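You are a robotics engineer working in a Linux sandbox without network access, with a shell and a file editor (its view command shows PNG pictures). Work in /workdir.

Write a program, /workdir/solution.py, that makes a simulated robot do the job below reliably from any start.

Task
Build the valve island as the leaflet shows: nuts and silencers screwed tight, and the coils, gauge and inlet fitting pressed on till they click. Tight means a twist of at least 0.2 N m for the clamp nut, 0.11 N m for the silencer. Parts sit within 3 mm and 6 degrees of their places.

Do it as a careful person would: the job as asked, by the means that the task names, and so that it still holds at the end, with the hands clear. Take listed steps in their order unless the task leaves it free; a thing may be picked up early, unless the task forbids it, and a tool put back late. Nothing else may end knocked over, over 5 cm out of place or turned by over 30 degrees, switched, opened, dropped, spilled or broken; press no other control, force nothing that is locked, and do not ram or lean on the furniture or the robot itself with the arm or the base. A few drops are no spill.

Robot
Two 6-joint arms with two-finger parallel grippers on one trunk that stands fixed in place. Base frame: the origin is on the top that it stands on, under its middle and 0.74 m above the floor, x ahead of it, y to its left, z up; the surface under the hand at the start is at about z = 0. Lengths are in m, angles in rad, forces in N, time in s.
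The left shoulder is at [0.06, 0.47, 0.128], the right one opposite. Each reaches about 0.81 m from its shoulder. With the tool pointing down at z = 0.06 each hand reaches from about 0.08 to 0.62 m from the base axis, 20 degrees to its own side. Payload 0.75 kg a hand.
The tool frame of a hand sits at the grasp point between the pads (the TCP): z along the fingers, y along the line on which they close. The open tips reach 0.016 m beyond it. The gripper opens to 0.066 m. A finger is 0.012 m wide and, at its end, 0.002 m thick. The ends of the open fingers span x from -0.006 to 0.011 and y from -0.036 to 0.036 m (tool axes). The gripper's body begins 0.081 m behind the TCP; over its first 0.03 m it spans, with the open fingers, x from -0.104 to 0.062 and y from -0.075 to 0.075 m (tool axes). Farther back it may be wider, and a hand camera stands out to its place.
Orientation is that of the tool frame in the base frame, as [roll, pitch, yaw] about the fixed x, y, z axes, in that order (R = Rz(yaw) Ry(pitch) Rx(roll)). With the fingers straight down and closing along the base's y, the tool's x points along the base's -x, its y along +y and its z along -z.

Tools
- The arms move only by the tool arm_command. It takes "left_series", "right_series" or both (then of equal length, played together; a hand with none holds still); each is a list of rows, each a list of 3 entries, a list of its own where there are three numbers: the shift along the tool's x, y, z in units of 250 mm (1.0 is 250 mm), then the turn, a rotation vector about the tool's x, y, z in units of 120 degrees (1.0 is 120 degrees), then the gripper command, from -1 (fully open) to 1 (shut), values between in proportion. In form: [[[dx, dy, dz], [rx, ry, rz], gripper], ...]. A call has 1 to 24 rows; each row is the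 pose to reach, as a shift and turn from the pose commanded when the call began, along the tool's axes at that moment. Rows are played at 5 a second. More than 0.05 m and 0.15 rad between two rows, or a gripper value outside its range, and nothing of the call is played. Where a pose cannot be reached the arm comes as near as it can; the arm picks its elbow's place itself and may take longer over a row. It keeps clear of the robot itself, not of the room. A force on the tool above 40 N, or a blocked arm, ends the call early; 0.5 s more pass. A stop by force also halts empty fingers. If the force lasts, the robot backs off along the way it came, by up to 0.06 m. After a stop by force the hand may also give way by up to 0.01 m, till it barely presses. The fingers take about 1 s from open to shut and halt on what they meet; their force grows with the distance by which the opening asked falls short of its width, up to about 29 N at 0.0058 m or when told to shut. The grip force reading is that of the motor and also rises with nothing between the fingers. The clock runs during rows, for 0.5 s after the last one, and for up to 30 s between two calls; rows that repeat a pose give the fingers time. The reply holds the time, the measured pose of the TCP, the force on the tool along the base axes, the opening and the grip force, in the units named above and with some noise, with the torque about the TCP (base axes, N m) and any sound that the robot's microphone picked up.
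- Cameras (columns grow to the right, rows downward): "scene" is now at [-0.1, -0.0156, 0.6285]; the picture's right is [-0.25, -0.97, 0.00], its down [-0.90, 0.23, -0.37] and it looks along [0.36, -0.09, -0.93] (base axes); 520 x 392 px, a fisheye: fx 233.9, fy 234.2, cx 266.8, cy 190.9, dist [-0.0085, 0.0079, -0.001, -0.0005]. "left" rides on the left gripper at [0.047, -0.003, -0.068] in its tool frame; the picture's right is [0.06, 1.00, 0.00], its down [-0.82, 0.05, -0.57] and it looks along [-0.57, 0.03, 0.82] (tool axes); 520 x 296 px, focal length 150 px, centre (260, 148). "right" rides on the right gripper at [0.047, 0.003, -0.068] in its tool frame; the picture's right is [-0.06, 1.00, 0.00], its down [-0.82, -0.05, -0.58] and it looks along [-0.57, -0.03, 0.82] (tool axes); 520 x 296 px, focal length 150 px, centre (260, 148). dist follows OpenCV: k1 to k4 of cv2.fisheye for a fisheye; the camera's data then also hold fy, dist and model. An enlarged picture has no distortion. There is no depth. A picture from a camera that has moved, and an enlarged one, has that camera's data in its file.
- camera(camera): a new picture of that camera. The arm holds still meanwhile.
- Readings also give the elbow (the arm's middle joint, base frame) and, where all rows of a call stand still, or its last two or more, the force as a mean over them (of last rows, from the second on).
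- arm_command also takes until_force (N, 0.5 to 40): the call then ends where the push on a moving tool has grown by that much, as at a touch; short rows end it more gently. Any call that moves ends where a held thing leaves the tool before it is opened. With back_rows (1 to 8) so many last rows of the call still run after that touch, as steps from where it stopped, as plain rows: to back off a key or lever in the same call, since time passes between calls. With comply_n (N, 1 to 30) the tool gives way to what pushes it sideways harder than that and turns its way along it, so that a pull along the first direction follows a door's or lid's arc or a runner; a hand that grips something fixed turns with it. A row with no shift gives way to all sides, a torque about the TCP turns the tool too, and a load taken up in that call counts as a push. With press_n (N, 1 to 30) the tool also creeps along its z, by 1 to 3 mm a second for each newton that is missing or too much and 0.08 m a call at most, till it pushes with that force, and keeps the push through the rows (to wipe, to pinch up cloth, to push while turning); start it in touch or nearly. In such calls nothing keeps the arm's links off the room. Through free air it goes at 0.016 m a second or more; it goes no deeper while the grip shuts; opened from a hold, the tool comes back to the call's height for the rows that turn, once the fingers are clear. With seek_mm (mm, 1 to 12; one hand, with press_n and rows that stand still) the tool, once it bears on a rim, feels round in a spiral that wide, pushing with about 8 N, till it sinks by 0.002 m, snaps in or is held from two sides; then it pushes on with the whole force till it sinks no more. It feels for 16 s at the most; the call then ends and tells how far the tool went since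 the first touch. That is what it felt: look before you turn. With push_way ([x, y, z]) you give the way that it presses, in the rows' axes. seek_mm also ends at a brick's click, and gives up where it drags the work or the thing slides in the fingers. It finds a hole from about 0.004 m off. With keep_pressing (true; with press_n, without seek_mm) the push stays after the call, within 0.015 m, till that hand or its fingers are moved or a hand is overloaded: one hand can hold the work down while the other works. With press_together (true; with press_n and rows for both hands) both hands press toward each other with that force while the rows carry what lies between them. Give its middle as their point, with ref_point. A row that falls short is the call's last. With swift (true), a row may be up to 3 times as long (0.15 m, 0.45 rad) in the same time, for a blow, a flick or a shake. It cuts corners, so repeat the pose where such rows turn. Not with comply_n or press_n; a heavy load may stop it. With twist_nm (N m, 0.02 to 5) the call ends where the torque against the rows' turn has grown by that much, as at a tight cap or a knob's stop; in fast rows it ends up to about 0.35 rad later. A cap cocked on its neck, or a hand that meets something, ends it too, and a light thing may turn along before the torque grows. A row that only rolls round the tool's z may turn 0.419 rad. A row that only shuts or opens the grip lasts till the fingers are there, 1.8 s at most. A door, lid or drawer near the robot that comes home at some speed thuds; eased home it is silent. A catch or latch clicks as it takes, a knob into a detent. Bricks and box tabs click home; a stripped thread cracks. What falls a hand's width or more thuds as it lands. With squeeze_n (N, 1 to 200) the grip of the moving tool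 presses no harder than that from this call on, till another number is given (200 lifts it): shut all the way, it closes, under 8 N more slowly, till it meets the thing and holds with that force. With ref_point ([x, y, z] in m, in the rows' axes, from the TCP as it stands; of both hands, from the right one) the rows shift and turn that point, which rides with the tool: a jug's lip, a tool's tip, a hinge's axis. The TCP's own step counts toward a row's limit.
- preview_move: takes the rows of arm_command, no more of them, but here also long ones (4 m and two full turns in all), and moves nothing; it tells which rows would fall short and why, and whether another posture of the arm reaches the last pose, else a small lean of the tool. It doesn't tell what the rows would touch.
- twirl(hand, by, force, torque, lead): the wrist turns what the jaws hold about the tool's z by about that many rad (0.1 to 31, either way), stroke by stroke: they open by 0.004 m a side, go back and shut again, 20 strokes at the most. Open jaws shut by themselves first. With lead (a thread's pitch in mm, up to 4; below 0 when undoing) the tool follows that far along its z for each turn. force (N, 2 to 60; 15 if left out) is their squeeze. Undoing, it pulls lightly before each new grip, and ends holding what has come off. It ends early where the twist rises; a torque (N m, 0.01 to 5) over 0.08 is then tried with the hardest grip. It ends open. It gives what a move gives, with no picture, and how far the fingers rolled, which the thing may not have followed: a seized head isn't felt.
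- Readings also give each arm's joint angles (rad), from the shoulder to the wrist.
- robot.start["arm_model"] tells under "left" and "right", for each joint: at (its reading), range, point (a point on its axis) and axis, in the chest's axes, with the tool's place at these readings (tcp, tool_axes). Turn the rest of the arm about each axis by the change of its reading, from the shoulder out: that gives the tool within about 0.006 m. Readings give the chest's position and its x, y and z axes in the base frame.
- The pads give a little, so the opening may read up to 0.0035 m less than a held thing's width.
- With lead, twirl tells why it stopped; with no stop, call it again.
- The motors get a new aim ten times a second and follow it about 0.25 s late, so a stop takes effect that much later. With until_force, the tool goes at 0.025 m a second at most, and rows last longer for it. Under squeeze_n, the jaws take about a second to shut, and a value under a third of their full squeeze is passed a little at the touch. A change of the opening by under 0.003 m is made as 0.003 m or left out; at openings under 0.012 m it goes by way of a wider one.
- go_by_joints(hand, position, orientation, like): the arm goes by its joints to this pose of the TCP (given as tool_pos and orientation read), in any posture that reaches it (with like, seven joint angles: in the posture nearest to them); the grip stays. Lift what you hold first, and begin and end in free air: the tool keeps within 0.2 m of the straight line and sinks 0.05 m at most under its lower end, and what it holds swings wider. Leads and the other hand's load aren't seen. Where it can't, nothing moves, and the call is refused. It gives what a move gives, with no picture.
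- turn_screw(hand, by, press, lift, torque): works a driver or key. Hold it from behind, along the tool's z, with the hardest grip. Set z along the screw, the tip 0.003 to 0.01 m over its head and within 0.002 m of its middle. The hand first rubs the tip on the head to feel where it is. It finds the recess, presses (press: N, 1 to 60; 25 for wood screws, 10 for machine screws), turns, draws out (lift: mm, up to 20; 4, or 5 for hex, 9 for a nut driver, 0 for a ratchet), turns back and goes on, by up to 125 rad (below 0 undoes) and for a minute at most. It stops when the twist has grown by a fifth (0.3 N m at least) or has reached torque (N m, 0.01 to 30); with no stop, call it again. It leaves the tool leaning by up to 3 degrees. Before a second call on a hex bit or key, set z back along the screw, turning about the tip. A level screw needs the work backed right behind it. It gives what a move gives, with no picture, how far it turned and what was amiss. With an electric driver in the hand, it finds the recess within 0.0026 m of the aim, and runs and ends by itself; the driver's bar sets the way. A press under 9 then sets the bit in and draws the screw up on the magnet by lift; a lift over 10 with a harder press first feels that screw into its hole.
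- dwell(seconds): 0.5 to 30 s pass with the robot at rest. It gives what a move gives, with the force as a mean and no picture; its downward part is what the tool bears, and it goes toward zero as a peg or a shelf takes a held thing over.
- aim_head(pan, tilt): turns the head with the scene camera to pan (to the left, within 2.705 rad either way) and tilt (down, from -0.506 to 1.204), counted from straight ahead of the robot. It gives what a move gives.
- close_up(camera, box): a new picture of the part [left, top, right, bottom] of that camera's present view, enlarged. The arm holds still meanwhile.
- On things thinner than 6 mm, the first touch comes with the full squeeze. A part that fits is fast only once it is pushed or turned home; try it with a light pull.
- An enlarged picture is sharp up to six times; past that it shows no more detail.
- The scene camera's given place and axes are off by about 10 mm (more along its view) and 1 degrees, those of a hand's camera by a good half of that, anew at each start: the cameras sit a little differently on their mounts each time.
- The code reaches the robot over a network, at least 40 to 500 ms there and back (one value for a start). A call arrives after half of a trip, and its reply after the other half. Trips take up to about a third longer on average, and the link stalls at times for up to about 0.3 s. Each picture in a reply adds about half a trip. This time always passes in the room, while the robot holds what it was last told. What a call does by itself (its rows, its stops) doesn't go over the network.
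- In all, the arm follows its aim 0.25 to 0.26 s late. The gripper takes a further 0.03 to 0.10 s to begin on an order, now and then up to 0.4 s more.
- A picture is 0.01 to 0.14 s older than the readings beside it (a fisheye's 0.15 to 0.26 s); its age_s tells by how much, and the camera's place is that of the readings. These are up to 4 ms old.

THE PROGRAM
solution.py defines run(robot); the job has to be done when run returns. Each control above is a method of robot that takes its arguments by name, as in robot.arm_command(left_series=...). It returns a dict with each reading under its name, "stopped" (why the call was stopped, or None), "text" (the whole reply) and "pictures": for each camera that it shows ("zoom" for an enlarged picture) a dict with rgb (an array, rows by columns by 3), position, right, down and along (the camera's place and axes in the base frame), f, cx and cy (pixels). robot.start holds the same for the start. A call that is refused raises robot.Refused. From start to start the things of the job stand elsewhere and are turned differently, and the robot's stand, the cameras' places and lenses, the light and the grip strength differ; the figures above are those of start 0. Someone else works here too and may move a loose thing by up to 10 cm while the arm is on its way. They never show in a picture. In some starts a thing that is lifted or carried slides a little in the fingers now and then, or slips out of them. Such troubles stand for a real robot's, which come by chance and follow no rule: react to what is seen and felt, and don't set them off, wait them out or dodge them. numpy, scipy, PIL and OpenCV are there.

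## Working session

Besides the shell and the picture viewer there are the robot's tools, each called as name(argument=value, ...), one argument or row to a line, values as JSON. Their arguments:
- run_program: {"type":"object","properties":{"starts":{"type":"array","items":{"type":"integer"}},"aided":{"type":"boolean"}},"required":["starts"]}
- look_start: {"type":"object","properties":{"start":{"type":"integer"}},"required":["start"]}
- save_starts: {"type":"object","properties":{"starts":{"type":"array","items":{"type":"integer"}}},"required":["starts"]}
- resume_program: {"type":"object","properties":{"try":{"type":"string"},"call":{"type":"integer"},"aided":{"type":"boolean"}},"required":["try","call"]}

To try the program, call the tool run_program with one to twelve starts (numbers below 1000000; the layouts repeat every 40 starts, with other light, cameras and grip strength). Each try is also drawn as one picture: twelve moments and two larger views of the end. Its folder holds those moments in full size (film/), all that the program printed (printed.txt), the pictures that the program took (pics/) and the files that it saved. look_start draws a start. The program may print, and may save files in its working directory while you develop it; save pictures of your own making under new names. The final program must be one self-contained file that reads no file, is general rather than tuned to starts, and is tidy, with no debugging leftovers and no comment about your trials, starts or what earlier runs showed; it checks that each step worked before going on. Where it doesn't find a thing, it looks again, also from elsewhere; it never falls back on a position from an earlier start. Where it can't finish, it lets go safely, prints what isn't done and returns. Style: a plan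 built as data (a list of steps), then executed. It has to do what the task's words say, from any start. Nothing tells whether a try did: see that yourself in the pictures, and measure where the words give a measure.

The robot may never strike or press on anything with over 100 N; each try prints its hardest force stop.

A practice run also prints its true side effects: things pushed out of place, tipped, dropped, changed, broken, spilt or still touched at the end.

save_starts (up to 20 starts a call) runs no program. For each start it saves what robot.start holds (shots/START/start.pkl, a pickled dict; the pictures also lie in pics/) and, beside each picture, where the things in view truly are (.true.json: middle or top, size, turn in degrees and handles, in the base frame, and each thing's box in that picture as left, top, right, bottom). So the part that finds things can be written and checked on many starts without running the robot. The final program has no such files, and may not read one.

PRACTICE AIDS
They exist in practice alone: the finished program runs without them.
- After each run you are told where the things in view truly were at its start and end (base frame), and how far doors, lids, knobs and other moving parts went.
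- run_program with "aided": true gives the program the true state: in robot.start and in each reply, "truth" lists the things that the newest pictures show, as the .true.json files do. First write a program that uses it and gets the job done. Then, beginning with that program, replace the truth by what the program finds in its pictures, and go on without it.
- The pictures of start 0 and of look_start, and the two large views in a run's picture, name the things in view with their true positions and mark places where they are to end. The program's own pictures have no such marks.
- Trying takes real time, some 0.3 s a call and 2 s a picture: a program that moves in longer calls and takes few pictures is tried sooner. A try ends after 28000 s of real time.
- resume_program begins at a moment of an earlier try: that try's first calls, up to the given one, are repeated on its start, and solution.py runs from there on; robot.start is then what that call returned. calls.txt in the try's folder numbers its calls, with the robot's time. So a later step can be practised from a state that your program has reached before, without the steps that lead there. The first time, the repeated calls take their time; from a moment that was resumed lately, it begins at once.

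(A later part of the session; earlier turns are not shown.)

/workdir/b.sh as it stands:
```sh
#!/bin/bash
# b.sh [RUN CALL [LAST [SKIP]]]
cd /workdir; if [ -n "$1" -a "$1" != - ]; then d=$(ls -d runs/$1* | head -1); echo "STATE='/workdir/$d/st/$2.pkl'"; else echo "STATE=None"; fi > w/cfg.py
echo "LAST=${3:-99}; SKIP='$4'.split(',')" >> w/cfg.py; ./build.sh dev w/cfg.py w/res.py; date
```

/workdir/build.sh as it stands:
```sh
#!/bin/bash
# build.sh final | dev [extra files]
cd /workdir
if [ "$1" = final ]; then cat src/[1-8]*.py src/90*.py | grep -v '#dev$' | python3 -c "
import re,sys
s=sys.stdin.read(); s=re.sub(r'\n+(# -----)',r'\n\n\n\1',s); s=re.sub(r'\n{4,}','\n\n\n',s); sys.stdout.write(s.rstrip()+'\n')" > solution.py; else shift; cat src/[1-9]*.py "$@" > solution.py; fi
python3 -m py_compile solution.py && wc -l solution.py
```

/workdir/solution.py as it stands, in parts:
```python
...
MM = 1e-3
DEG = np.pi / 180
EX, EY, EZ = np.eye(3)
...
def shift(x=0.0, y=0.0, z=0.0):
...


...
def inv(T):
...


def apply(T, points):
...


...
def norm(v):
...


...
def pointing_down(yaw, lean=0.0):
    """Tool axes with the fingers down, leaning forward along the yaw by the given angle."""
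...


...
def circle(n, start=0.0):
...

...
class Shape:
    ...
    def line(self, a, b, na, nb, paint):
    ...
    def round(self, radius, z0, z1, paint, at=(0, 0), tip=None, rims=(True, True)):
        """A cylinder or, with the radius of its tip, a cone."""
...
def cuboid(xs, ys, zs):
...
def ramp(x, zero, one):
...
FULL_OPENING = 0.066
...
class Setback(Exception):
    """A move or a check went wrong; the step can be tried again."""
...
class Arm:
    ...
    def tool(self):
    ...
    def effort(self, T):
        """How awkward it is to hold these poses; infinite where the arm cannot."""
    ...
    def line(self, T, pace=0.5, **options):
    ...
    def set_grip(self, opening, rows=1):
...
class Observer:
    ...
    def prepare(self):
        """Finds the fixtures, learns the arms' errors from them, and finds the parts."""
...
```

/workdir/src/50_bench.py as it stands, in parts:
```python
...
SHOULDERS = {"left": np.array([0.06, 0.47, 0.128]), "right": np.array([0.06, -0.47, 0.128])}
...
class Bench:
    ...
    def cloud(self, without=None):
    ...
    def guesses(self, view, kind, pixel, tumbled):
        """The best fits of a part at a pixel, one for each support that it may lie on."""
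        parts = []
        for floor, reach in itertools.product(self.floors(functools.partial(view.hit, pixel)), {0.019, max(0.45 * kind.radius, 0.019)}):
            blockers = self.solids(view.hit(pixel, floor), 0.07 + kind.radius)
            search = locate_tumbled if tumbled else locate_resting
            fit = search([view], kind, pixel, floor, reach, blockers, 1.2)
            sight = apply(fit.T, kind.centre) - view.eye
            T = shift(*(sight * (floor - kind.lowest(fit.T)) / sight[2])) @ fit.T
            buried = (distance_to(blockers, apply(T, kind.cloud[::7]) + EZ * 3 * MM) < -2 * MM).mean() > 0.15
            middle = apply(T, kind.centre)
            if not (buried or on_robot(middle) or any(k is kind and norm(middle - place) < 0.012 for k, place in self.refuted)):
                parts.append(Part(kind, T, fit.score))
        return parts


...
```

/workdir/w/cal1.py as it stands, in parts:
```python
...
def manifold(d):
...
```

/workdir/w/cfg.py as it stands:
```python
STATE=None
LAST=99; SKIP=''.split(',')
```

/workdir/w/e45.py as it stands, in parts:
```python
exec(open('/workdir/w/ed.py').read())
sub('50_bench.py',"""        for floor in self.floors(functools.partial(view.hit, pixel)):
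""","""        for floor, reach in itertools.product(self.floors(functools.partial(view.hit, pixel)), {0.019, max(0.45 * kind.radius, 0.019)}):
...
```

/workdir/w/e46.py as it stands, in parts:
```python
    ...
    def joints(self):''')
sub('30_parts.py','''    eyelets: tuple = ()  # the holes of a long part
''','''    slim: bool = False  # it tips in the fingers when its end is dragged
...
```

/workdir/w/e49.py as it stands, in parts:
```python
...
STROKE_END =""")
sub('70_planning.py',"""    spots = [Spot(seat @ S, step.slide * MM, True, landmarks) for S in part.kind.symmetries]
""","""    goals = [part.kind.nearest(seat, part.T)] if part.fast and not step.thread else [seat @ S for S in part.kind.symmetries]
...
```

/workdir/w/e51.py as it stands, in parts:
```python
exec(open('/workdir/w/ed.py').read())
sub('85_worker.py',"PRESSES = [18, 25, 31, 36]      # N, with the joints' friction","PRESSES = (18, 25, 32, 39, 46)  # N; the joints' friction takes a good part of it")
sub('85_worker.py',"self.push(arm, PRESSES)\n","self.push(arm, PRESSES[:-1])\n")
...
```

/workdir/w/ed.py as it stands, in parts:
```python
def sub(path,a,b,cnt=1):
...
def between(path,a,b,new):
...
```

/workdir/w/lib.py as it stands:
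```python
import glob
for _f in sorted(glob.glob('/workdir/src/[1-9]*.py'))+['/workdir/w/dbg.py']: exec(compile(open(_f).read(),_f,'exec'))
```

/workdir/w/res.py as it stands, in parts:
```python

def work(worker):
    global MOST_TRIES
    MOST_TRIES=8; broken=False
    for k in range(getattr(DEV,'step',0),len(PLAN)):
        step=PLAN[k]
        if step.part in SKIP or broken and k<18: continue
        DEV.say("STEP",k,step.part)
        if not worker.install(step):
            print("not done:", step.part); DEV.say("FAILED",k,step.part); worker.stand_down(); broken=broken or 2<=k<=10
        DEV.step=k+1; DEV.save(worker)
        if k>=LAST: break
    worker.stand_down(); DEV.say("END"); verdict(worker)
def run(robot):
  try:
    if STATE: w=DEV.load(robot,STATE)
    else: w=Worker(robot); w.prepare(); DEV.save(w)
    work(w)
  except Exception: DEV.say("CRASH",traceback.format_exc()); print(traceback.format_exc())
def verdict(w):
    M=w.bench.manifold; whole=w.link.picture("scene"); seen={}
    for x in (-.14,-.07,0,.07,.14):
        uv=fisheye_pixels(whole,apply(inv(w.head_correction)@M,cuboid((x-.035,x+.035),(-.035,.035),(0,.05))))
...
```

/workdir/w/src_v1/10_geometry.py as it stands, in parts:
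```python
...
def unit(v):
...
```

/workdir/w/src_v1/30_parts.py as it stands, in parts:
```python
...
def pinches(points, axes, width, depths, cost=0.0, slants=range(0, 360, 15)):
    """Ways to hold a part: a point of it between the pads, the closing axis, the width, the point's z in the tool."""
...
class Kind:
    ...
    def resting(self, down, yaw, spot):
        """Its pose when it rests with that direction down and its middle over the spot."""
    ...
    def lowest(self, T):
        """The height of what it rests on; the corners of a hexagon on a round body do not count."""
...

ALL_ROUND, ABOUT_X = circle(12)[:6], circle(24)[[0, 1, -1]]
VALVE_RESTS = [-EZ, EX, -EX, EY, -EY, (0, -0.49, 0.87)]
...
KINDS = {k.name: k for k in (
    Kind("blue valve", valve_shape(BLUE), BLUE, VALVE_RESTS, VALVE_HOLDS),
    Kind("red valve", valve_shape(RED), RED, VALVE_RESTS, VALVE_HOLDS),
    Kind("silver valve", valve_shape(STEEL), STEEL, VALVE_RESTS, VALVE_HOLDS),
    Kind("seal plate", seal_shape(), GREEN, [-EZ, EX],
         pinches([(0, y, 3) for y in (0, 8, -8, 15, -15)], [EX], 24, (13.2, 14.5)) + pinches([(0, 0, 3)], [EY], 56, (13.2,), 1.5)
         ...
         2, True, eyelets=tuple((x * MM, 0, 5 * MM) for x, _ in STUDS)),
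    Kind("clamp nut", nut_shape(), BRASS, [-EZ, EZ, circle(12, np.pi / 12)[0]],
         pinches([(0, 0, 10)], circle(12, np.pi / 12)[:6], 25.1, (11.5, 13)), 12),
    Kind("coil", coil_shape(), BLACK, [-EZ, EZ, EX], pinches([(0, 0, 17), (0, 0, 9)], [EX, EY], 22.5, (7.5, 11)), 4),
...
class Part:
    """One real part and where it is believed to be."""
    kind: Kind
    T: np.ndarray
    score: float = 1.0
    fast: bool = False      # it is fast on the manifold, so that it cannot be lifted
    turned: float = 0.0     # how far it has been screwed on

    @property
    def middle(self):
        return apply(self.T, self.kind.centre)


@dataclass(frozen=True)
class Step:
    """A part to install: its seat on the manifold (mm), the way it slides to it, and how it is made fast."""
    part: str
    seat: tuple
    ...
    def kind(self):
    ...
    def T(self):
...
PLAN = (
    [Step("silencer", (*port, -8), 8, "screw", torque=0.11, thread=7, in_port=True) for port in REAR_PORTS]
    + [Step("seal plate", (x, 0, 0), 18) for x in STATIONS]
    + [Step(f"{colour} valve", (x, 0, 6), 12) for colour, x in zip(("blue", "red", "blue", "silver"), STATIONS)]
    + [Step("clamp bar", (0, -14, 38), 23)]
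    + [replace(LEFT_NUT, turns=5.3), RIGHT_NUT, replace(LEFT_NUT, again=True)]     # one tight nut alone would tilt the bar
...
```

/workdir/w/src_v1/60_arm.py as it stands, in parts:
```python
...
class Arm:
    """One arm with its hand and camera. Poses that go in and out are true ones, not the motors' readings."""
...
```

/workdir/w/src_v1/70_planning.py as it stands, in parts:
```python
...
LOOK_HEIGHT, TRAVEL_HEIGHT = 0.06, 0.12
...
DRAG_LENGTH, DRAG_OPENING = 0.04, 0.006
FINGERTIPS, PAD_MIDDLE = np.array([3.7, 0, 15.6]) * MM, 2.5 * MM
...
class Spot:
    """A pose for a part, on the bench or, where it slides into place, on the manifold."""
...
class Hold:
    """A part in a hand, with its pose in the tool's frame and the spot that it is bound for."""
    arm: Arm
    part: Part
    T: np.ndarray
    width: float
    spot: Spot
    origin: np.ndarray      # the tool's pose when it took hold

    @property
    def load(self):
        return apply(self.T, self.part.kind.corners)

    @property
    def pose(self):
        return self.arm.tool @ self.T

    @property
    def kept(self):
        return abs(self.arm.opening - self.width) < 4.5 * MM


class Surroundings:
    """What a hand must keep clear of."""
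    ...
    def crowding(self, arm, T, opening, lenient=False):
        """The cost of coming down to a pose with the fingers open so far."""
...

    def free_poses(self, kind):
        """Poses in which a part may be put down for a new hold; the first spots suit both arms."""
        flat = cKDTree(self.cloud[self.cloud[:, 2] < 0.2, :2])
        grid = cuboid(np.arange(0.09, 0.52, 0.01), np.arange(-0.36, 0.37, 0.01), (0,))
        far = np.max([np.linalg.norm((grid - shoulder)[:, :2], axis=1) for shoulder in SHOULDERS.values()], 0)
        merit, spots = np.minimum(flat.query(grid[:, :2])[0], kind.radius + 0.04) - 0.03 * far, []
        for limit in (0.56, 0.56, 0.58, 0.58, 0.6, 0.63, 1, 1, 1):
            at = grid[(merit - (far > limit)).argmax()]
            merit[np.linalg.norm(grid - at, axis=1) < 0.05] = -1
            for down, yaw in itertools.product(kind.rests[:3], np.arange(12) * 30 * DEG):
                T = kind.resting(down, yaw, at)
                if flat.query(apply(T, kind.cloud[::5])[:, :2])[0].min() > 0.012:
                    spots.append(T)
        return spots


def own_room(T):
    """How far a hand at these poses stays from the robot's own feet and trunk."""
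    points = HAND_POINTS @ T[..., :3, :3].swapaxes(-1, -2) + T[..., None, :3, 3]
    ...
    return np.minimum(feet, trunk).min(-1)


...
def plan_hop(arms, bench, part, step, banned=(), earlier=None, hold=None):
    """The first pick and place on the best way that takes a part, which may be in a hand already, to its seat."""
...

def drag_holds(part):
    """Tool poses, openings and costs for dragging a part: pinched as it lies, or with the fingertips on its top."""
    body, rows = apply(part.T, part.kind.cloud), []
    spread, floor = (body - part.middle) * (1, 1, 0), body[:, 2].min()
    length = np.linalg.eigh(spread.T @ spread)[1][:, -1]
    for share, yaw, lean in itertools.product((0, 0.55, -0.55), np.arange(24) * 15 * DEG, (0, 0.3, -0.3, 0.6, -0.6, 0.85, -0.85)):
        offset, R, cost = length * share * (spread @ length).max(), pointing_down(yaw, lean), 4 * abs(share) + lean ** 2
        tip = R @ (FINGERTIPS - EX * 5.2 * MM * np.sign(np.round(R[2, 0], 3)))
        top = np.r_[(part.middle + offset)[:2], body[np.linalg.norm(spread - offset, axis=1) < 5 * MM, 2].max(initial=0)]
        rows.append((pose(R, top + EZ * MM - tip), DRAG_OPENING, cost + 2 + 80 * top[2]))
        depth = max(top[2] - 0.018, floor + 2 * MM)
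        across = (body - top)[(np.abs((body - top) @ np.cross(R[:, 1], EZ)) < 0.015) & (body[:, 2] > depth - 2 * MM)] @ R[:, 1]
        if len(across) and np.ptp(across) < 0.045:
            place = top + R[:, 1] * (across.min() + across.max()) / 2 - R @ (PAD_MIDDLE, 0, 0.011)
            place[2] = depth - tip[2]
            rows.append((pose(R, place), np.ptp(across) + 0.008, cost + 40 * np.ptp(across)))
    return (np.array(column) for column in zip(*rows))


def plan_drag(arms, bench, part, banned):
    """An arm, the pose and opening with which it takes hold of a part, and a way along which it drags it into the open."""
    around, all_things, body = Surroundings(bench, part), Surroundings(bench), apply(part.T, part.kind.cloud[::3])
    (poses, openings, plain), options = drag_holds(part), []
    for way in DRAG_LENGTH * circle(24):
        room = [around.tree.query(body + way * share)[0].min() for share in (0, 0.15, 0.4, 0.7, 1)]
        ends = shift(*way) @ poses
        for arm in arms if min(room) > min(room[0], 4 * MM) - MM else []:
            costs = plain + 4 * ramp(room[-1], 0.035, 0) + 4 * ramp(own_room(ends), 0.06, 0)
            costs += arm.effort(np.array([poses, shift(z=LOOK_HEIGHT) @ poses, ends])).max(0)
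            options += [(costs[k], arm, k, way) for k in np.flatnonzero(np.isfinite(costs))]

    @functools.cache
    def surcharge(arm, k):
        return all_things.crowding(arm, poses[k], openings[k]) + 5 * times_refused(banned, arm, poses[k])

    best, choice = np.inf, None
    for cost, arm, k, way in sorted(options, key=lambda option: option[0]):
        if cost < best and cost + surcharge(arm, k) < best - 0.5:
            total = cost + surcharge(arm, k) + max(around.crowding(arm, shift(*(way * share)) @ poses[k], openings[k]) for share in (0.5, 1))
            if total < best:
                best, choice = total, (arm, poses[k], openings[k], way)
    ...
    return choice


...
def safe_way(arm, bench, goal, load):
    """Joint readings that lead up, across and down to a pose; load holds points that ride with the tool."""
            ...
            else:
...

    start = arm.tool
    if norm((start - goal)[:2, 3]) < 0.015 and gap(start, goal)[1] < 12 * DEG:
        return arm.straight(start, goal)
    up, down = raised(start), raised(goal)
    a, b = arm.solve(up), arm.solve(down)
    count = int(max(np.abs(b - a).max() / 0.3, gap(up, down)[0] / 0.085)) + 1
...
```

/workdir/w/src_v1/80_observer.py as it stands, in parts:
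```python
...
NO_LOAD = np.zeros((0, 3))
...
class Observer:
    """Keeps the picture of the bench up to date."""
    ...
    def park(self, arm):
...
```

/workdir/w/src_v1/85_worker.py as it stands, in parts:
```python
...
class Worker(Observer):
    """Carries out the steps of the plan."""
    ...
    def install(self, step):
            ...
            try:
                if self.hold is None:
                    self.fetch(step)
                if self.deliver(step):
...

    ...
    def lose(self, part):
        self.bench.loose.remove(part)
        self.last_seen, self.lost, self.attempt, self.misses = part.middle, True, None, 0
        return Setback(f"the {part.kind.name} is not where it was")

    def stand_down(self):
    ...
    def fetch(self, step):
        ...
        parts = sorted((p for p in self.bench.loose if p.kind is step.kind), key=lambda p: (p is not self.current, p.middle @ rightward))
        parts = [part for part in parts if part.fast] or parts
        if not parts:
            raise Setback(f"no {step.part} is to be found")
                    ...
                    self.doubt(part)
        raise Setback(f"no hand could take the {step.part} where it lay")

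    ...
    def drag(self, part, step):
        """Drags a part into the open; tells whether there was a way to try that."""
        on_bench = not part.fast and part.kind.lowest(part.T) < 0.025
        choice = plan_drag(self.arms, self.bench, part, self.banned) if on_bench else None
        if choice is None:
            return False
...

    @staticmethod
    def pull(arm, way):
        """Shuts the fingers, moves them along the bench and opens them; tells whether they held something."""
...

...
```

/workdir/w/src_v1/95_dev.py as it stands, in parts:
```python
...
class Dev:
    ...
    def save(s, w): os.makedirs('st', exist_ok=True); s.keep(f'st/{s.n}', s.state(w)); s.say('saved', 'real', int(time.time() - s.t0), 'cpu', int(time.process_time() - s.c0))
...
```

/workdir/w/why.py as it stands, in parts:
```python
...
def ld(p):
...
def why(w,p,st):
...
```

View /workdir/w/c2.png

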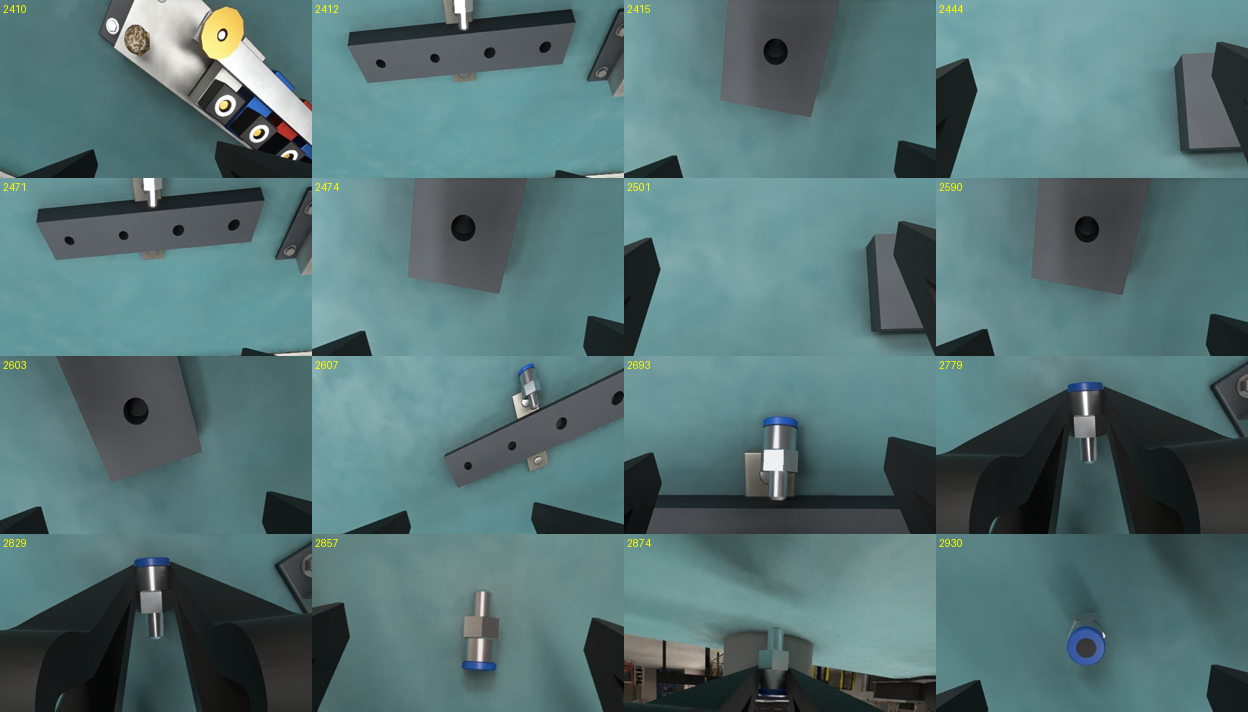

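```bash
cd /workdir && python3 - <<'E'
exec(open('/workdir/w/ed.py').read())
sub('30_parts.py','''    turned: float = 0.0     # how far it has been screwed on
''','''    turned: float = 0.0     # how far it has been screwed on
    noticed: np.ndarray = None      # where it was first seen, as long as no hand has held it
''')
sub('30_parts.py','''        return apply(self.T, self.kind.centre)

''','''        return apply(self.T, self.kind.centre)

    @property
    def on_manifold(self):
        return self.fast or self.kind.lowest(self.T) > 0.025

''')
sub('50_bench.py','parts.append(Part(kind, T, fit.score))','parts.append(Part(kind, T, fit.score, noticed=middle))')
between('70_planning.py','''    def free_poses(self, kind):''','''def own_room(T):''','''    def free_places(self, kind):
        """Places on the bench where a part may be put down; the first ones suit both arms."""
        grid = cuboid(np.arange(0.09, 0.52, 0.01), np.arange(-0.36, 0.37, 0.01), (0,))
        far = np.max([np.linalg.norm((grid - shoulder)[:, :2], axis=1) for shoulder in SHOULDERS.values()], 0)
        merit, places = np.minimum(self.footprints.query(grid[:, :2])[0], kind.radius + 0.04) - 0.03 * far, []
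        for limit in (0.56, 0.56, 0.58, 0.58, 0.6, 0.63, 1, 1, 1):
            places.append(grid[(merit - (far > limit)).argmax()])
            merit[np.linalg.norm(grid - places[-1], axis=1) < 0.05] = -1
        return places

    def free_poses(self, kind):
        """Poses in which a part may be put down for a new hold."""
        choices = itertools.product(self.free_places(kind), kind.rests[:3], np.arange(12) * 30 * DEG)
        poses = (kind.resting(down, yaw, place) for place, down, yaw in choices)
        return [T for T in poses if self.footprints.query(apply(T, kind.cloud[::5])[:, :2])[0].min() > 0.012]

    @functools.cached_property
    def footprints(self):
        return cKDTree(self.cloud[self.cloud[:, 2] < 0.2, :2])


''')
between('70_planning.py','def drag_holds(part):','''    @functools.cache
    def surcharge(arm, k):''','''def drag_holds(part):
    """Tool poses, openings and costs for moving a part as it lies: pinched or, on the bench, with the fingertips on its top."""
    body, rows = apply(part.T, part.kind.cloud), []
    spread, floor, raised = (body - part.middle) * (1, 1, 0), body[:, 2].min(), part.on_manifold
    length = np.linalg.eigh(spread.T @ spread)[1][:, -1]
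    for share, yaw, lean in itertools.product((0, 0.55, -0.55), np.arange(24) * 15 * DEG, (0, 0.3, -0.3, 0.6, -0.6, 0.85, -0.85)):
        offset, R, cost = length * share * (spread @ length).max(), pointing_down(yaw, lean), 4 * abs(share) + lean ** 2
        tip = R @ (FINGERTIPS - EX * 5.2 * MM * np.sign(np.round(R[2, 0], 3)))
        top = np.r_[(part.middle + offset)[:2], body[np.linalg.norm(spread - offset, axis=1) < 5 * MM, 2].max(initial=0)]
        rows.append((pose(R, top + EZ * MM - tip), DRAG_OPENING, np.inf if raised else cost + 2 + 80 * top[2]))
        for spared in (0, 6 * MM, 11 * MM)[:1 + 2 * raised]:
            depth = max(top[2] - 0.018 + spared, floor + 2 * MM)
            across = (body - top)[(np.abs((body - top) @ np.cross(R[:, 1], EZ)) < 0.015) & (body[:, 2] > depth - 2 * MM)] @ R[:, 1]
            if len(across) and np.ptp(across) < 0.045 + 0.014 * raised:
                place = top + R[:, 1] * (across.min() + across.max()) / 2 - R @ (PAD_MIDDLE, 0, 0.011)
                place[2] = depth - tip[2]
                rows.append((pose(R, place), min(np.ptp(across) + 0.008, FULL_OPENING), cost + 40 * np.ptp(across) + 120 * spared))
    return (np.array(column) for column in zip(*rows))


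def plan_drag(arms, bench, part, banned):
    """An arm, the pose and opening with which it takes hold of a part, and the way by which it gets it into the open.

    A part on the bench is dragged; one on the manifold is lifted over to a free place.
    """
    around, all_things, body = Surroundings(bench, part), Surroundings(bench), apply(part.T, part.kind.cloud[::3])
    (poses, openings, plain), options = drag_holds(part), []
    ways, shares = DRAG_LENGTH * circle(24), (0.15, 0.4, 0.7, 1)
    if part.on_manifold:
        ways, shares = [place - (*part.middle[:2], body[:, 2].min()) for place in around.free_places(part.kind)], (1,)
    for way in ways:
        room = [around.tree.query(body + way * share)[0].min() for share in (0, *shares)]
        ends, remoteness = shift(*way) @ poses, norm((part.middle + way - bench.manifold[:3, 3])[:2])
        for arm in arms if min(room) > min(room[0], 4 * MM) - MM else []:
            costs = plain + 4 * ramp(room[-1], 0.035, 0) + 4 * ramp(own_room(ends), 0.06, 0) + 8 * remoteness
            costs += arm.effort(np.array([poses, shift(z=LOOK_HEIGHT) @ poses, ends])).max(0)
            options += [(costs[k], arm, k, way) for k in np.flatnonzero(np.isfinite(costs))]

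''')
sub('70_planning.py','''            total = cost + surcharge(arm, k) + max(around.crowding(arm, shift(*(way * share)) @ poses[k], openings[k]) for share in (0.5, 1))
''','''            total = cost + surcharge(arm, k) + max(around.crowding(arm, shift(*(way * s)) @ poses[k], openings[k]) for s in shares[-1::-2])
''')
sub('85_worker.py','''        self.bench.loose.remove(part)
        self.last_seen, self.lost,''','''        self.bench.loose.remove(part)
        self.bench.refuted += [(part.kind, part.noticed)] * (part.noticed is not None)
        self.last_seen, self.lost,''')
sub('85_worker.py','''        parts = [part for part in parts if part.fast] or parts
''','''        parts = [part for part in parts if part.fast] or [part for part in parts if part.on_manifold] or parts
''')
sub('85_worker.py','''        raise Setback(f"no hand could take the {step.part} where it lay")''','''        if self.hold is None:
            raise Setback(f"no hand could take the {step.part} where it lay")''')
sub('85_worker.py','''        """Drags a part into the open; tells whether there was a way to try that."""
        on_bench = not part.fast and part.kind.lowest(part.T) < 0.025
        choice = plan_drag(self.arms, self.bench, part, self.banned) if on_bench else None
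''','''        """Drags a part into the open, or pinches it to carry it there; tells whether there was a way to try that."""
        choice = None if part.fast else plan_drag(self.arms, self.bench, part, self.banned)
''')
sub('85_worker.py','''            start = arm.tool
            if (self.pull if''','''            start = arm.tool
            if way[2]:
                self.pinch(arm, part, seen, way)
                return True
            if (self.pull if''')
sub('85_worker.py','''    @staticmethod
    def pull(arm, way):''','''    def pinch(self, arm, part, seen, way):
        """Shuts the fingers on a part as it lies, to set it down at the end of a way."""
        opening, held = arm.opening, inv(arm.tool) @ seen
        arm.set_grip(0.0)
        DEV.say("pinched", opening / MM, arm.opening / MM, arm.force)  #dev
        if arm.opening < 3 * MM:
            arm.set_grip(opening)
            raise Setback(f"the fingers did not close on the {part.kind.name}")
        part.T = shift(*way) @ part.T
        self.take(Hold(arm, part, held, arm.opening, Spot(part.T), part.T @ inv(held)))

    @staticmethod
    def pull(arm, way):''')
sub('85_worker.py','''        self.bench.loose.remove(part)
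        self.hold = Hold(arm, part, held, hop.width, hop.spot, arm.tool)
        self.attempt, self.misses = None, 0
''','''        self.take(Hold(arm, part, held, hop.width, hop.spot, arm.tool))

    def take(self, hold):
        self.bench.loose.remove(hold.part)
        self.hold, hold.part.noticed, self.attempt, self.misses = hold, None, None, 0
''')
sub('70_planning.py',"# the tool's pose when it took hold","# the tool's pose at which the part can be put back")
s=open('w/res.py').read()
s=s.replace('''    if STATE: w=DEV.load(robot,STATE)
''','''    if STATE: w=DEV.load(robot,STATE)
    elif FROM is not None:
        robot.start['pictures']={c:robot.camera(camera=c)['pictures'][c] for c in ('left','right','scene')}
        w=Worker(robot); DEV.step=FROM; w.bench.installed=[Part(s.kind,s.T) for s in PLAN[:FROM] if not s.again]
        for a in w.arms: a.set_grip(FULL_OPENING); a.line(shift(z=max(0.15-a.tool[2,3],.005))@a.tool)
        w.prepare(); DEV.save(w)
''')
s=s.replace("def work(worker):","FROM=globals().get('FROM')\ndef work(worker):")
open('w/res.py','w').write(s)
E
echo "STATE=None; LAST=5; SKIP=[]; FROM=3" > w/cfg.py; ./build.sh dev w/cfg.py w/res.py; grep -n "cached_property" solution.py; python3 --version
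```

```text
3017 solution.py
1755:    @functools.cached_property
Python 3.13.15
```

resume_program(
  try="041_start109",
  call=278,
  aided=true,
)

```text
start 109: the program ran to its end; ended at 911 s after 265 calls; force stops 0; side effects: none; picture: runs/042_start109/film.png
truly, at the start (base frame, m): clamp bar middle [0.372, 0.004, 0.005], turned -113.0 degrees; seal plate middle [0.23, 0.337, 0.017], turned -90.0 degrees; blue valve middle [0.317, 0.158, 0.028], turned 19.0 degrees; seal plate middle [0.23, 0.289, 0.017], turned -90.0 degrees; red valve middle [0.32, 0.311, 0.028], turned 57.0 degrees; seal plate middle [0.23, 0.241, 0.017], turned -90.0 degrees; blue valve middle [0.101, 0.057, 0.028], turned -149.0 degrees; seal plate middle [0.23, 0.193, 0.017], turned -90.0 degrees; silver valve middle [0.315, 0.407, 0.028], turned -123.0 degrees; solenoid coil middle [0.147, -0.089, 0.013], turned 158.0 degrees; solenoid coil middle [0.374, -0.415, 0.013], turned 178.0 degrees; solenoid coil middle [0.289, -0.311, 0.013], turned 5.0 degrees; solenoid coil middle [0.202, -0.553, 0.013], turned -32.0 degrees; clamp nut middle [0.384, -0.165, 0.008], turned -10.0 degrees; clamp nut middle [0.199, 0.012, 0.008], turned -155.0 degrees; silencer middle [0.442, -0.279, 0.009], turned -2.0 degrees
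truly, at the end (base frame, m): clamp bar middle [0.372, 0.004, 0.005], turned -113.0 degrees; seal plate middle [0.25, 0.01, 0.035], turned -90.0 degrees; blue valve middle [0.317, 0.158, 0.028], turned 19.0 degrees; seal plate middle [0.148, -0.171, 0.012], turned 2.0 degrees; red valve middle [0.32, 0.311, 0.028], turned 57.0 degrees; seal plate middle [0.25, -0.03, 0.035], turned -90.0 degrees; blue valve middle [0.101, 0.057, 0.028], turned -149.0 degrees; seal plate middle [0.25, -0.07, 0.035], turned 90.0 degrees; silver valve middle [0.315, 0.407, 0.028], turned -123.0 degrees; solenoid coil middle [0.147, -0.089, 0.013], turned 158.0 degrees; solenoid coil middle [0.374, -0.415, 0.013], turned 178.0 degrees; solenoid coil middle [0.289, -0.311, 0.013], turned 5.0 degrees; solenoid coil middle [0.202, -0.553, 0.013], turned -32.0 degrees; clamp nut middle [0.384, -0.165, 0.008], turned -10.0 degrees; clamp nut middle [0.199, 0.012, 0.008], turned -155.0 degrees; silencer middle [0.268, 0.088, 0.048], turned 64.0 degrees
seal plate: no hand can bring the seal plate to its place
seal plate: no hand can bring the seal plate to its place
seal plate: no hand could take the seal plate where it lay
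seal plate: no hand could take the seal plate where it lay
seal plate: no hand could take the seal plate where it lay
seal plate: no hand could take the seal plate where it lay
seal plate: no hand could take the seal plate where it lay
seal plate: no hand could take the seal plate where it lay
seal plate: no hand could take the seal plate where it lay
seal plate: no hand could take the seal plate where it lay
not done: seal plate
```

```bash
cd /workdir && cut -c1-230 runs/042_start109/log.txt | grep -vE "lowered|island|settled|off " | head -80
```

```text
[17 505s] calibrated [-0.41  0.42 -0.06  2.29 -1.19 -3.25  0.01  0.    0.05  2.93 -3.79  0.36  0.08  0.17 -0.78] [-0. -0.  0. -0.  0.  0.  0.  0.  0. -0.  0. -0. -0. -0. -0.] [256.84 -47.91  32.06  -0.    -0.   -90.05] rms 0.34
[19 510s] calibrated [-0.25  0.68 -0.47  2.57 -0.81 -2.94 -0.11  0.09  0.64  3.27 -3.85  0.35  0.02  0.02 -0.84] [-0.  0. -0. -0.  0.  0. -0. -0.  0.  0.  0.  0.  0. -0. -0.] [259.17 -47.26  32.    -0.    -0.   -90.15] rms 0.32
[21 516s] calibrated [-0.58  0.25  0.25  2.52 -1.34 -3.58 -0.11  0.09  0.26  3.36 -3.6   0.36  0.23 -0.11 -0.83] [ 0. -0. -0. -0.  0.  0. -0.  0.  0.  0.  0. -0.  0.  0.  0.] [256.17 -47.66  31.98   0.     0.   -89.89] rms 0.38
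[23 521s] calibrated [-0.75  0.58 -0.32  2.47 -1.07 -3.98 -0.17 -0.04  0.4   3.27 -3.63  0.28  0.26 -0.11 -0.85] [ 0.  0. -0. -0. -0.  0.  0. -0. -0.  0. -0. -0.  0.  0.  0.] [255.12 -49.07  31.98   0.     0.   -89.7 ] rms 0.39
[25 528s] calibrated [-0.54  0.42 -0.05  2.5  -1.21 -3.73 -0.13  0.03  0.08  3.34 -3.83  0.25  0.22 -0.1  -0.85] [ 0. -0.  0. -0. -0.  0.  0. -0. -0. -0. -0.  0.  0. -0. -0.] [256.71 -47.9   31.97   0.     0.   -89.72] rms 0.39
[27 534s] calibrated [-0.5   0.47 -0.15  2.51 -1.11 -3.75 -0.17  0.1   0.02  3.35 -4.02  0.27  0.19 -0.12 -0.84] [-0. -0.  0.  0. -0.  0. -0.  0.  0.  0.  0. -0. -0. -0.  0.] [257.16 -47.78  32.     0.     0.   -89.67] rms 0.41
[31 547s] calibrated [-1.    0.48 -0.17  2.51 -1.11 -3.77 -0.18  0.09  0.03  3.35 -4.02  0.26  0.19 -0.12 -0.84] [-0.31  0.76 -1.38 -0.31  1.07  2.21  0.01  0.   -0.02  3.01 -1.59 -4.34  0.52 -0.39 -0.71] [252.68 -49.56  31.97  -0
[33 552s] calibrated [-1.15  0.5  -0.19  2.51 -1.11 -3.77 -0.19  0.09  0.03  3.35 -4.02  0.26  0.19 -0.12 -0.84] [-0.13  0.3  -0.55 -0.43  0.61  2.53 -0.21 -0.09 -0.13  2.87 -1.26 -4.22  0.56 -0.32 -0.69] [251.35 -50.12  31.97  -0
[35 560s] calibrated [-1.24  0.5  -0.19  2.51 -1.11 -3.77 -0.19  0.09  0.03  3.35 -4.02  0.26  0.19 -0.12 -0.84] [ 0.01  0.09 -0.19 -0.53  0.47  2.81 -0.13 -0.03 -0.23  2.92 -1.51 -4.29  0.58 -0.23 -0.67] [250.46 -50.45  31.95  -0
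[37 566s] calibrated [-1.27  0.49 -0.19  2.51 -1.11 -3.76 -0.18  0.09  0.03  3.35 -4.02  0.26  0.19 -0.12 -0.84] [ 0.05  0.   -0.04 -0.55  0.41  2.89 -0.   -0.02 -0.08  3.07 -1.79 -4.48  0.56 -0.21 -0.66] [250.19 -50.53  31.95  -0
[39 572s] calibrated [-1.18  0.55 -0.26  2.5  -1.1  -3.8  -0.22  0.08  0.05  3.34 -4.02  0.26  0.19 -0.11 -0.84] [-0.04  0.1  -0.2  -0.6   0.43  2.66 -0.1  -0.04 -0.22  2.97 -1.85 -4.37  0.55 -0.22 -0.67] [251.14 -50.48  31.86  -0
[41 578s] calibrated [-1.13  0.55 -0.25  2.51 -1.11 -3.79 -0.21  0.08  0.05  3.34 -4.02  0.26  0.19 -0.11 -0.84] [-0.1   0.11 -0.24 -0.58  0.4   2.55 -0.2  -0.06 -0.16  3.08 -1.76 -4.24  0.58 -0.21 -0.66] [251.58 -50.29  31.84  -0
[42 584s] survey [('seal plate', 0.49)] missing [] strays []
[42 584s] saved real 382 cpu 31
[42 584s] STEP 3 seal plate
[42 584s] hop seal plate right cost 1.5 legs 1 slant 0.0 checked 67 [266.9  -19.88  32.04   0.05  -0.11  98.2 ] -> [251.66 -30.29  31.84   0.     0.    89.75]
[45 597s] seated seal plate 0.19 [  -0.44   -0.18   -2.2     0.28   -0.08 -179.24] [0.19 0.16 0.16 0.17 0.17 0.16]
[45 597s] part seal plate 0.89 [-5.03  1.11  7.29] low 31.43
[45 597s] SETBACK no hand can bring the seal plate to its place
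[46 603s] drag seal plate 3.76 ('right', array([259.36, -19.87,  54.4 , 180.  ,  -0.  ,   0.  ]), np.float64(29.268782643298277), array([-131.86, -161.22,  -31.43]))
[49 611s] seated seal plate 0.23 [  -0.41    0.49   -3.72    0.23   -0.29 -179.99] [0.23 0.19 0.2  0.16 0.16 0.15]
[49 611s] part seal plate 0.89 [-0.2   0.06  0.47] low 31.75
[54 618s] pinched 34.8 5.5 [0.  0.2 5. ]
[56 622s] held 0.3 [ 0.01 -3.56  3.81] [  0.44 -23.06   0.44]
[64 634s] hop seal plate right cost 3.86 legs 1 slant 0.0 checked 6 [ 130.   -182.16    9.36  -39.58   36.32   89.46] -> [251.66 -30.29  31.84   0.     0.    89.75]
[67 641s] part seal plate 0.71 [-1.09 -0.44  0.59] low -0.08
[68 641s] SETBACK no hand can bring the seal plate to its place
[70 644s] hop seal plate left cost 0.6 legs 1 slant 0.0 checked 5 [234.53 239.82  14.33  -0.3   -0.63  90.19] -> [251.66 -30.29  31.84   0.     0.    89.75]
[74 653s] part seal plate 0.96 [-1.75  1.23 -0.89] low 13.36
[75 653s] neighbours 2 0.56 922.34 [-2.07  1.   -0.99] [ 1.46 -0.16  0.57]
[75 653s] hop seal plate left cost 0.73 legs 1 slant 0.0 checked 5 [234.81 239.97  14.38  -0.82   1.22  88.91] -> [251.66 -30.29  31.84   0.     0.    89.75]
[78 659s] at grasp [-0.02  0.   -0.14 -0.04 -0.02  0.02] [ 0.8 -1.   2.3]
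[79 660s] gripped 23.1 24.0 32.7
[81 665s] held 0.91 [-0.22  0.13 -0.12] [ 0.02 -0.05 -0.12]
[84 670s] held 0.93 [-0.05  0.14 -0.06] [ 0.27 -0.04 -0.  ]
[96 685s] held 0.85 [-0.03 -0.07  0.09] [-0.01 -0.41  0.05]
[100 690s] seated seal plate 0.96 [   0.14    0.02    0.33   -0.     -0.87 -179.77] [0.96 0.96 0.86 0.75 0.51 0.37]
[100 690s] RESULT seal plate [ 0.14  0.05  0.33 -0.55  0.    0.22] TRUE [250 -30  35] y-90 t0
[100 690s] saved real 460 cpu 39
[100 690s] STEP 4 seal plate
[100 690s] hop seal plate left cost 1.91 legs 1 slant 15.0 checked 14 [234.06 191.58  14.43  -0.57  -0.74  89.8 ] -> [251.49 -70.29  31.84  -0.    -0.   -90.25]
[102 694s] part seal plate 0.94 [-1.72  1.92 -1.11] low 13.23
[103 694s] neighbours 2 0.67 847.07 [-3.8   2.18 -0.44] [-0.43 -0.12 -0.39]
[103 694s] hop seal plate left cost 1.94 legs 1 slant 15.0 checked 9 [236.08 191.36  14.13   0.48  -0.46  89.81] -> [251.49 -70.29  31.84  -0.    -0.   -90.25]
[106 700s] at grasp [-0.54 -0.07 -1.09  0.21 -0.01 -0.29] [-0.4  0.3  2.2]
[107 701s] gripped 23.1 24.0 33.2
[112 713s] held 0.88 [-0.56  0.26 -0.68] [ 0.17 -0.08 -0.32]
[118 722s] held 0.91 [-0.05 -0.02  0.01] [-0.15  0.03 -0.08]
[132 739s] held 0.82 [-0.03  0.02 -0.11] [ 0.03 -0.52 -0.01]
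[136 744s] seated seal plate 0.94 [ 0.21 -0.1   0.25 -0.42  0.12 -0.03] [0.94 0.93 0.93 0.59 0.58 0.58]
[136 744s] RESULT seal plate [ 0.21 -0.07  0.25 -0.42  0.12 -0.03] TRUE [250 -70  35] y90 t0
[136 744s] saved real 504 cpu 41
[136 744s] STEP 5 seal plate
[138 744s] drag seal plate 1.55 ('right', array([ 131.21, -180.37,   21.97,    0.  ,  180.  ,    0.  ]), np.float64(14.101150090024044), array([20.  , 34.64,  0.  ]))
[143 758s] part seal plate 0.8 [-0.47 -0.39 -0.59] low -0.37
[152 772s] dragged [18.79 32.88  1.01] [0.2 1.4 0.3] 17.7 True
[153 774s] SETBACK no hand could take the seal plate where it lay
[156 776s] drag seal plate 1.79 ('right', array([ 149.53, -147.9 ,   22.09,    0.  ,  180.  ,    0.  ]), np.float64(14.14609572124719), array([-38.64,  10.35,   0.  ]))
[158 778s] part seal plate 0.83 [ 0.58 -0.25 -0.56] low -0.28
[159 778s] neighbours 1 0.91 252.0 [-1.96 -0.14 -0.02] [ 0.04  0.5  -0.12]
[167 791s] dragged [-39.02  11.66   1.31] [-0.7 -0.7  1. ] 17.4 True
[168 793s] SETBACK no hand could take the seal plate where it lay
[171 795s] drag seal plate 1.56 ('right', array([ 113.04, -136.35,   22.39,    0.  ,  180.  ,    0.  ]), np.float64(14.221658610208236), array([ 38.64, -10.35,   0.  ]))
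[173 798s] part seal plate 0.88 [-4.96  2.65  2.61] low 2.02
[174 798s] neighbours 1 0.87 160.74 [-1.78  0.18 -0.22] [-0.11 -0.03 -0.17]
[181 809s] dragged [ 39.02 -10.46   0.88] [-0.2  0.8  0.6] 17.4 True
[182 811s] SETBACK no hand could take the seal plate where it lay
[185 813s] drag seal plate 1.81 ('right', array([ 148.88, -144.36,   23.44,    0.  ,  180.  ,    0.  ]), np.float64(14.12577186149682), array([ -0., -40.,   0.]))
[187 816s] part seal plate 0.85 [ 0.17  0.43 -1.54] low -0.13
[188 816s] neighbours 1 0.91 252.0 [-1.83 -0.03  0.21] [-0.04  0.69 -0.13]
[195 826s] dragged [ -1.66 -38.83   1.85] [ 1.5  5.2 -1.2] 17.4 True
[196 828s] SETBACK no hand could take the seal plate where it lay
[199 830s] drag seal plate 1.55 ('right', array([ 149.25, -182.72,   22.57,    0.  ,  180.  ,    0.  ]), np.float64(14.254483681254863), array([ 0., 40.,  0.]))
[201 833s] part seal plate 0.85 [-2.07  1.72 -0.78] low -0.11
[209 846s] dragged [ 0.03 41.01  1.52] [ 0.3  1.7 -1.4] 17.4 True
[210 848s] SETBACK no hand could take the seal plate where it lay
[213 850s] drag seal plate 1.76 ('right', array([ 147.21, -139.98,   22.16,    0.  ,  180.  ,    0.  ]), np.float64(14.336672776454416), array([ -0., -40.,   0.]))
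[215 852s] part seal plate 0.82 [ 0.65  2.   -0.65] low -0.36
[216 852s] neighbours 1 0.9 247.95 [-1.93 -0.03  0.06] [ 0.06  0.74 -0.21]
[224 865s] dragged [  2.56 -38.14   4.45] [-0.3 -0.4  0.2] 17.4 True
```

```bash
cd /workdir && ls runs/042_start109/st; head -c 1500 w/why.py; echo ------; head -c 1500 w/off.py
```

```text
100.pkl
136.pkl
256.pkl
42.pkl
# why.py RUN CALL kind : why picks fail
exec(open('/workdir/w/sv.py').read())
import collections
def ld(p):
    r=R(); r.start=dict(R.start); return DEV.load(r,p)
def why(w,p,st):
    b=w.bench; g,roll=grasps_for(p,None); ar=Surroundings(b,p); c=reach_costs(w.arms,g,Spot(p.T)).reshape(2,-1)
    print(p.kind.name,mmdeg(p.T),'mid',p.middle*1e3,'score %.2f'%p.score,'reachable',np.isfinite(c).sum(1))
    for arm,row in zip(w.arms,c):
        L=[]
        for k in np.flatnonzero(np.isfinite(row)):
            T=p.T@g.T[k]; own=own_room(np.array([forward(arm.shoulder, arm.solve(shift(z=z) @ T)) for z in (0, LOOK_HEIGHT / 2)])).min()
            f=ar.finger_room(T,min(g.width[k]+.006,FULL_OPENING)); body=min(ar.palm_room(T),ar.palm_room(shift(z=LOOK_HEIGHT)@T),ar.arm_room(arm,T))
            L.append((own*1e3,max(f,-.01)*1e3,body*1e3,np.arccos(-T[2,2])/DEG,g.slant[k]/DEG,row[k]))
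        if L:
            L=np.array(L); ok=(L[:,0]>0,L[:,1]>1,L[:,2]>4); print(' ',arm.side,'ok own/fingers/body',[o.sum() for o in ok],'all',(ok[0]&ok[1]&ok[2]).sum())
            m=np.min([L[:,0]/3,L[:,1]-1,(L[:,2]-4)/3],0); print(L[np.argsort(-m)[:3]].round(1))
    try: t=time.time(); h=plan_hop(w.arms,b,p,st); print('  plan',h.arm.side,h.cost,time.time()-t)
    except Setback as e: print('  ',e)
if __name__=='__main__':
    w=ld(glob.glob(f'/workdir/runs/{sys.argv[1]}*')[0]+f'/st/{sys.argv[2]}.pkl'); st=next(s for s in PLAN if s.part==sys.argv[3]); DEV.echo=False
    for p in w.bench.loose:
        if ------
exec(open('/workdir/w/lib.py').read())
import json,os
def loadpic(p):
    d=json.load(open(p[:-4]+'.json')); d['rgb']=np.array(Image.open(p).convert('RGB')); return d
def rundir(r): return sorted(glob.glob(f'/workdir/runs/{r}*'))[0]
def calls(r):
    L=[]
    with open(rundir(r)+'/calls.pkl','rb') as f:
        while True:
            try: L.append(pickle.load(f))
            except EOFError: return L
def rd(r,side): return pose(Rotation.from_euler("xyz", r[side + "_orientation"]).as_matrix(), r[side + "_tool_pos"])
```

```bash
cd /workdir && cat > w/rr.py <<'E'
__name__='x'
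exec(open('/workdir/w/why.py').read())
w=ld('/workdir/runs/042_start109/st/42.pkl'); DEV.say=lambda *a:None
b=w.bench; b.loose=[]
Arm.may_descend=lambda *a:True
for kind in KINDS.values():
    if kind.name in('red valve','silver valve'): continue
    k=next(i for i,s in enumerate(PLAN) if s.kind is kind); b.installed=[Part(s.kind,s.T) for s in PLAN[:k] if not s.again]
    for down in kind.rests:
        out=[]
        for yaw,spot in ((0.3,(0.4,0.1,0)),(1.7,(0.15,-0.15,0))):
            p=Part(kind,kind.resting(down,yaw,spot)); b.loose=[p]
            try: out.append(round(float(plan_hop(w.arms,b,p,PLAN[k]).cost),1))
            except Setback: out.append(None)
        print(kind.name,np.round(down,2),out)
E
time python3 w/rr.py
```

```text
blue valve [-0. -0. -1.] [1.0, 0.6]
blue valve [1. 0. 0.] [24.2, 14.4]
blue valve [-1. -0. -0.] [14.9, 24.2]
blue valve [0. 1. 0.] [12.2, 12.2]
blue valve [-0. -1. -0.] [None, 13.8]
blue valve [ 0.   -0.49  0.87] [None, None]
seal plate [-0. -0. -1.] [1.6, 1.3]
seal plate [1. 0. 0.] [None, None]
clamp bar [-0. -0. -1.] [1.3, 1.0]
clamp bar [0. 1. 0.] [None, None]
clamp nut [-0. -0. -1.] [0.4, 1.3]
clamp nut [0. 0. 1.] [None, None]
clamp nut [0.97 0.26 0.  ] [21.2, 12.8]
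coil [-0. -0. -1.] [0.3, 0.5]
coil [0. 0. 1.] [26.6, 34.0]
coil [1. 0. 0.] [21.2, 13.5]
silencer [0. 1. 0.] [9.5, 10.7]
silencer [0. 0. 1.] [22.0, 21.9]
gauge [-0. -0. -1.] [1.8, 11.0]
gauge [0. 0. 1.] [27.0, 26.9]
gauge [0. 1. 0.] [13.9, 14.2]
gauge [ 0.    0.85 -0.52] [12.4, 12.6]
inlet fitting [0. 1. 0.] [13.6, 12.6]
inlet fitting [-0. -0. -1.] [9.5, 0.3]
inlet fitting [0. 0. 1.] [28.0, 28.1]
real	1m28.006s
user	2m5.637s
sys	0m1.544s
```

```bash
cd /workdir && python3 - <<'E'
exec(open('/workdir/w/ed.py').read())
sub('30_parts.py','''pinches([(0, 0, 10)], circle(12, np.pi / 12)[:6], 25.1, (11.5, 13)), 12),''','''pinches([(0, 0, 10)], FLATS, 25.1, (11.5, 13)) + pinches([(0, 0, 7.5)], FLATS, 25.1, (12.5,), 2, range(105, 256, 15)), 12),''')
sub('30_parts.py','''[-EZ, EZ, circle(12, np.pi / 12)[0]],''','''[-EZ, EZ, FLATS[0]],''')
sub('30_parts.py','''ALL_ROUND, ABOUT_X = circle(12)[:6], circle(24)[[0, 1, -1]]''','''ALL_ROUND, ABOUT_X, FLATS = circle(12)[:6], circle(24)[[0, 1, -1]], circle(12, np.pi / 12)[:6]''')
sub('30_parts.py','''        return self.fast or self.kind.lowest(self.T) > 0.025
''','''        return self.fast or self.kind.lowest(self.T) > 0.025

    @property
    def face(self):
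        """The level direction in which a flat part faces while it stands on its edge on the bench; else zero."""
        return unit(self.T[:3, 2] * (1, 1, 0)) * (self.kind.flips and abs(self.T[2, 2]) < 0.7 and not self.on_manifold)
''')
sub('70_planning.py','''        choices = itertools.product(self.free_places(kind), kind.rests[:3], np.arange(12) * 30 * DEG)
''','''        square = [down for down in kind.rests if abs(down[2]) in (0, 1)]
        choices = itertools.product(self.free_places(kind), square, np.arange(12) * 30 * DEG)
''')
sub('70_planning.py','''        rows.append((pose(R, top + EZ * MM - tip), DRAG_OPENING, np.inf if raised else cost + 2 + 80 * top[2]))
''','''        if not raised:
            rows.append((pose(R, top + EZ * MM - tip), DRAG_OPENING, cost + 2 + 80 * top[2] + 8 * abs(R[:, 1] @ face) - 12 * norm(face)))
''')
sub('70_planning.py','''    spread, floor, raised = (body - part.middle) * (1, 1, 0), body[:, 2].min(), part.on_manifold
''','''    spread, floor, raised, face = (body - part.middle) * (1, 1, 0), body[:, 2].min(), part.on_manifold, part.face
''')
sub('70_planning.py','''    return (np.array(column) for column in zip(*rows))
''','''    return [np.array(column) for column in zip(*rows)]
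''')
sub('70_planning.py','''    A part on the bench is dragged; one on the manifold is lifted over to a free place.
''','''    A part on the bench is dragged, a flat one on its edge so that it falls over; one on the manifold is lifted to a free place.
''')
sub('70_planning.py','''    (poses, openings, plain), options = drag_holds(part), []
''','''    (poses, openings, plain), options = drag_holds(part) or [None] * 3, []
    if poses is None:
        return None
''')
sub('70_planning.py','''+ 8 * remoteness
''','''+ 8 * remoteness
            costs += 6 * norm(np.cross(unit(way), part.face))
''')
E
./b.sh; python3 w/rr.py 2>&1 | grep -E "valve|nut|Error|error"
```

```text
3028 solution.py
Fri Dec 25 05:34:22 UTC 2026
blue valve [-0. -0. -1.] [1.0, 0.6]
blue valve [1. 0. 0.] [16.8, 14.4]
blue valve [-1. -0. -0.] [14.9, 17.6]
blue valve [0. 1. 0.] [12.2, 12.2]
blue valve [-0. -1. -0.] [13.0, 13.4]
blue valve [ 0.   -0.49  0.87] [15.9, 14.4]
clamp nut [-0. -0. -1.] [0.4, 1.3]
clamp nut [0. 0. 1.] [36.8, 36.3]
clamp nut [0.97 0.26 0.  ] [21.2, 12.8]
```

```bash
cd /workdir && cat >> w/res.py <<'E'
DROP=globals().get('DROP',0)
if DROP:
    _travel=Observer.travel; _dropped=set()
    def _dropping_travel(self,arm,T,load=NO_LOAD):
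        k=getattr(DEV,'step',0)
        if self.hold is not None and len(load) and k not in _dropped and not self.hold.part.fast:
            _dropped.add(k); rng=np.random.default_rng([k,int(abs(self.bench.manifold[1,3])*1e6)])
            if rng.random()<DROP:
                for other in self.arms:
                    if other is not arm: self.park(other)
                stops=safe_way(arm,self.bench,T,load); n=max(1,int(round(len(stops)*rng.uniform(.35,1.05))))
                arm.run(stops[:n]); DEV.say("DROPPED",self.hold.part.kind.name,(inv(self.bench.manifold)@self.hold.pose)[:3,3]/MM)
                arm.set_grip(self.hold.width+0.008); arm.set_grip(0.0); raise Setback("test drop")
        return _travel(self,arm,T,load)
    Observer.travel=_dropping_travel
E
./b.sh 042 136 5
```

```text
3043 solution.py
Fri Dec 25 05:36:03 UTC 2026
```

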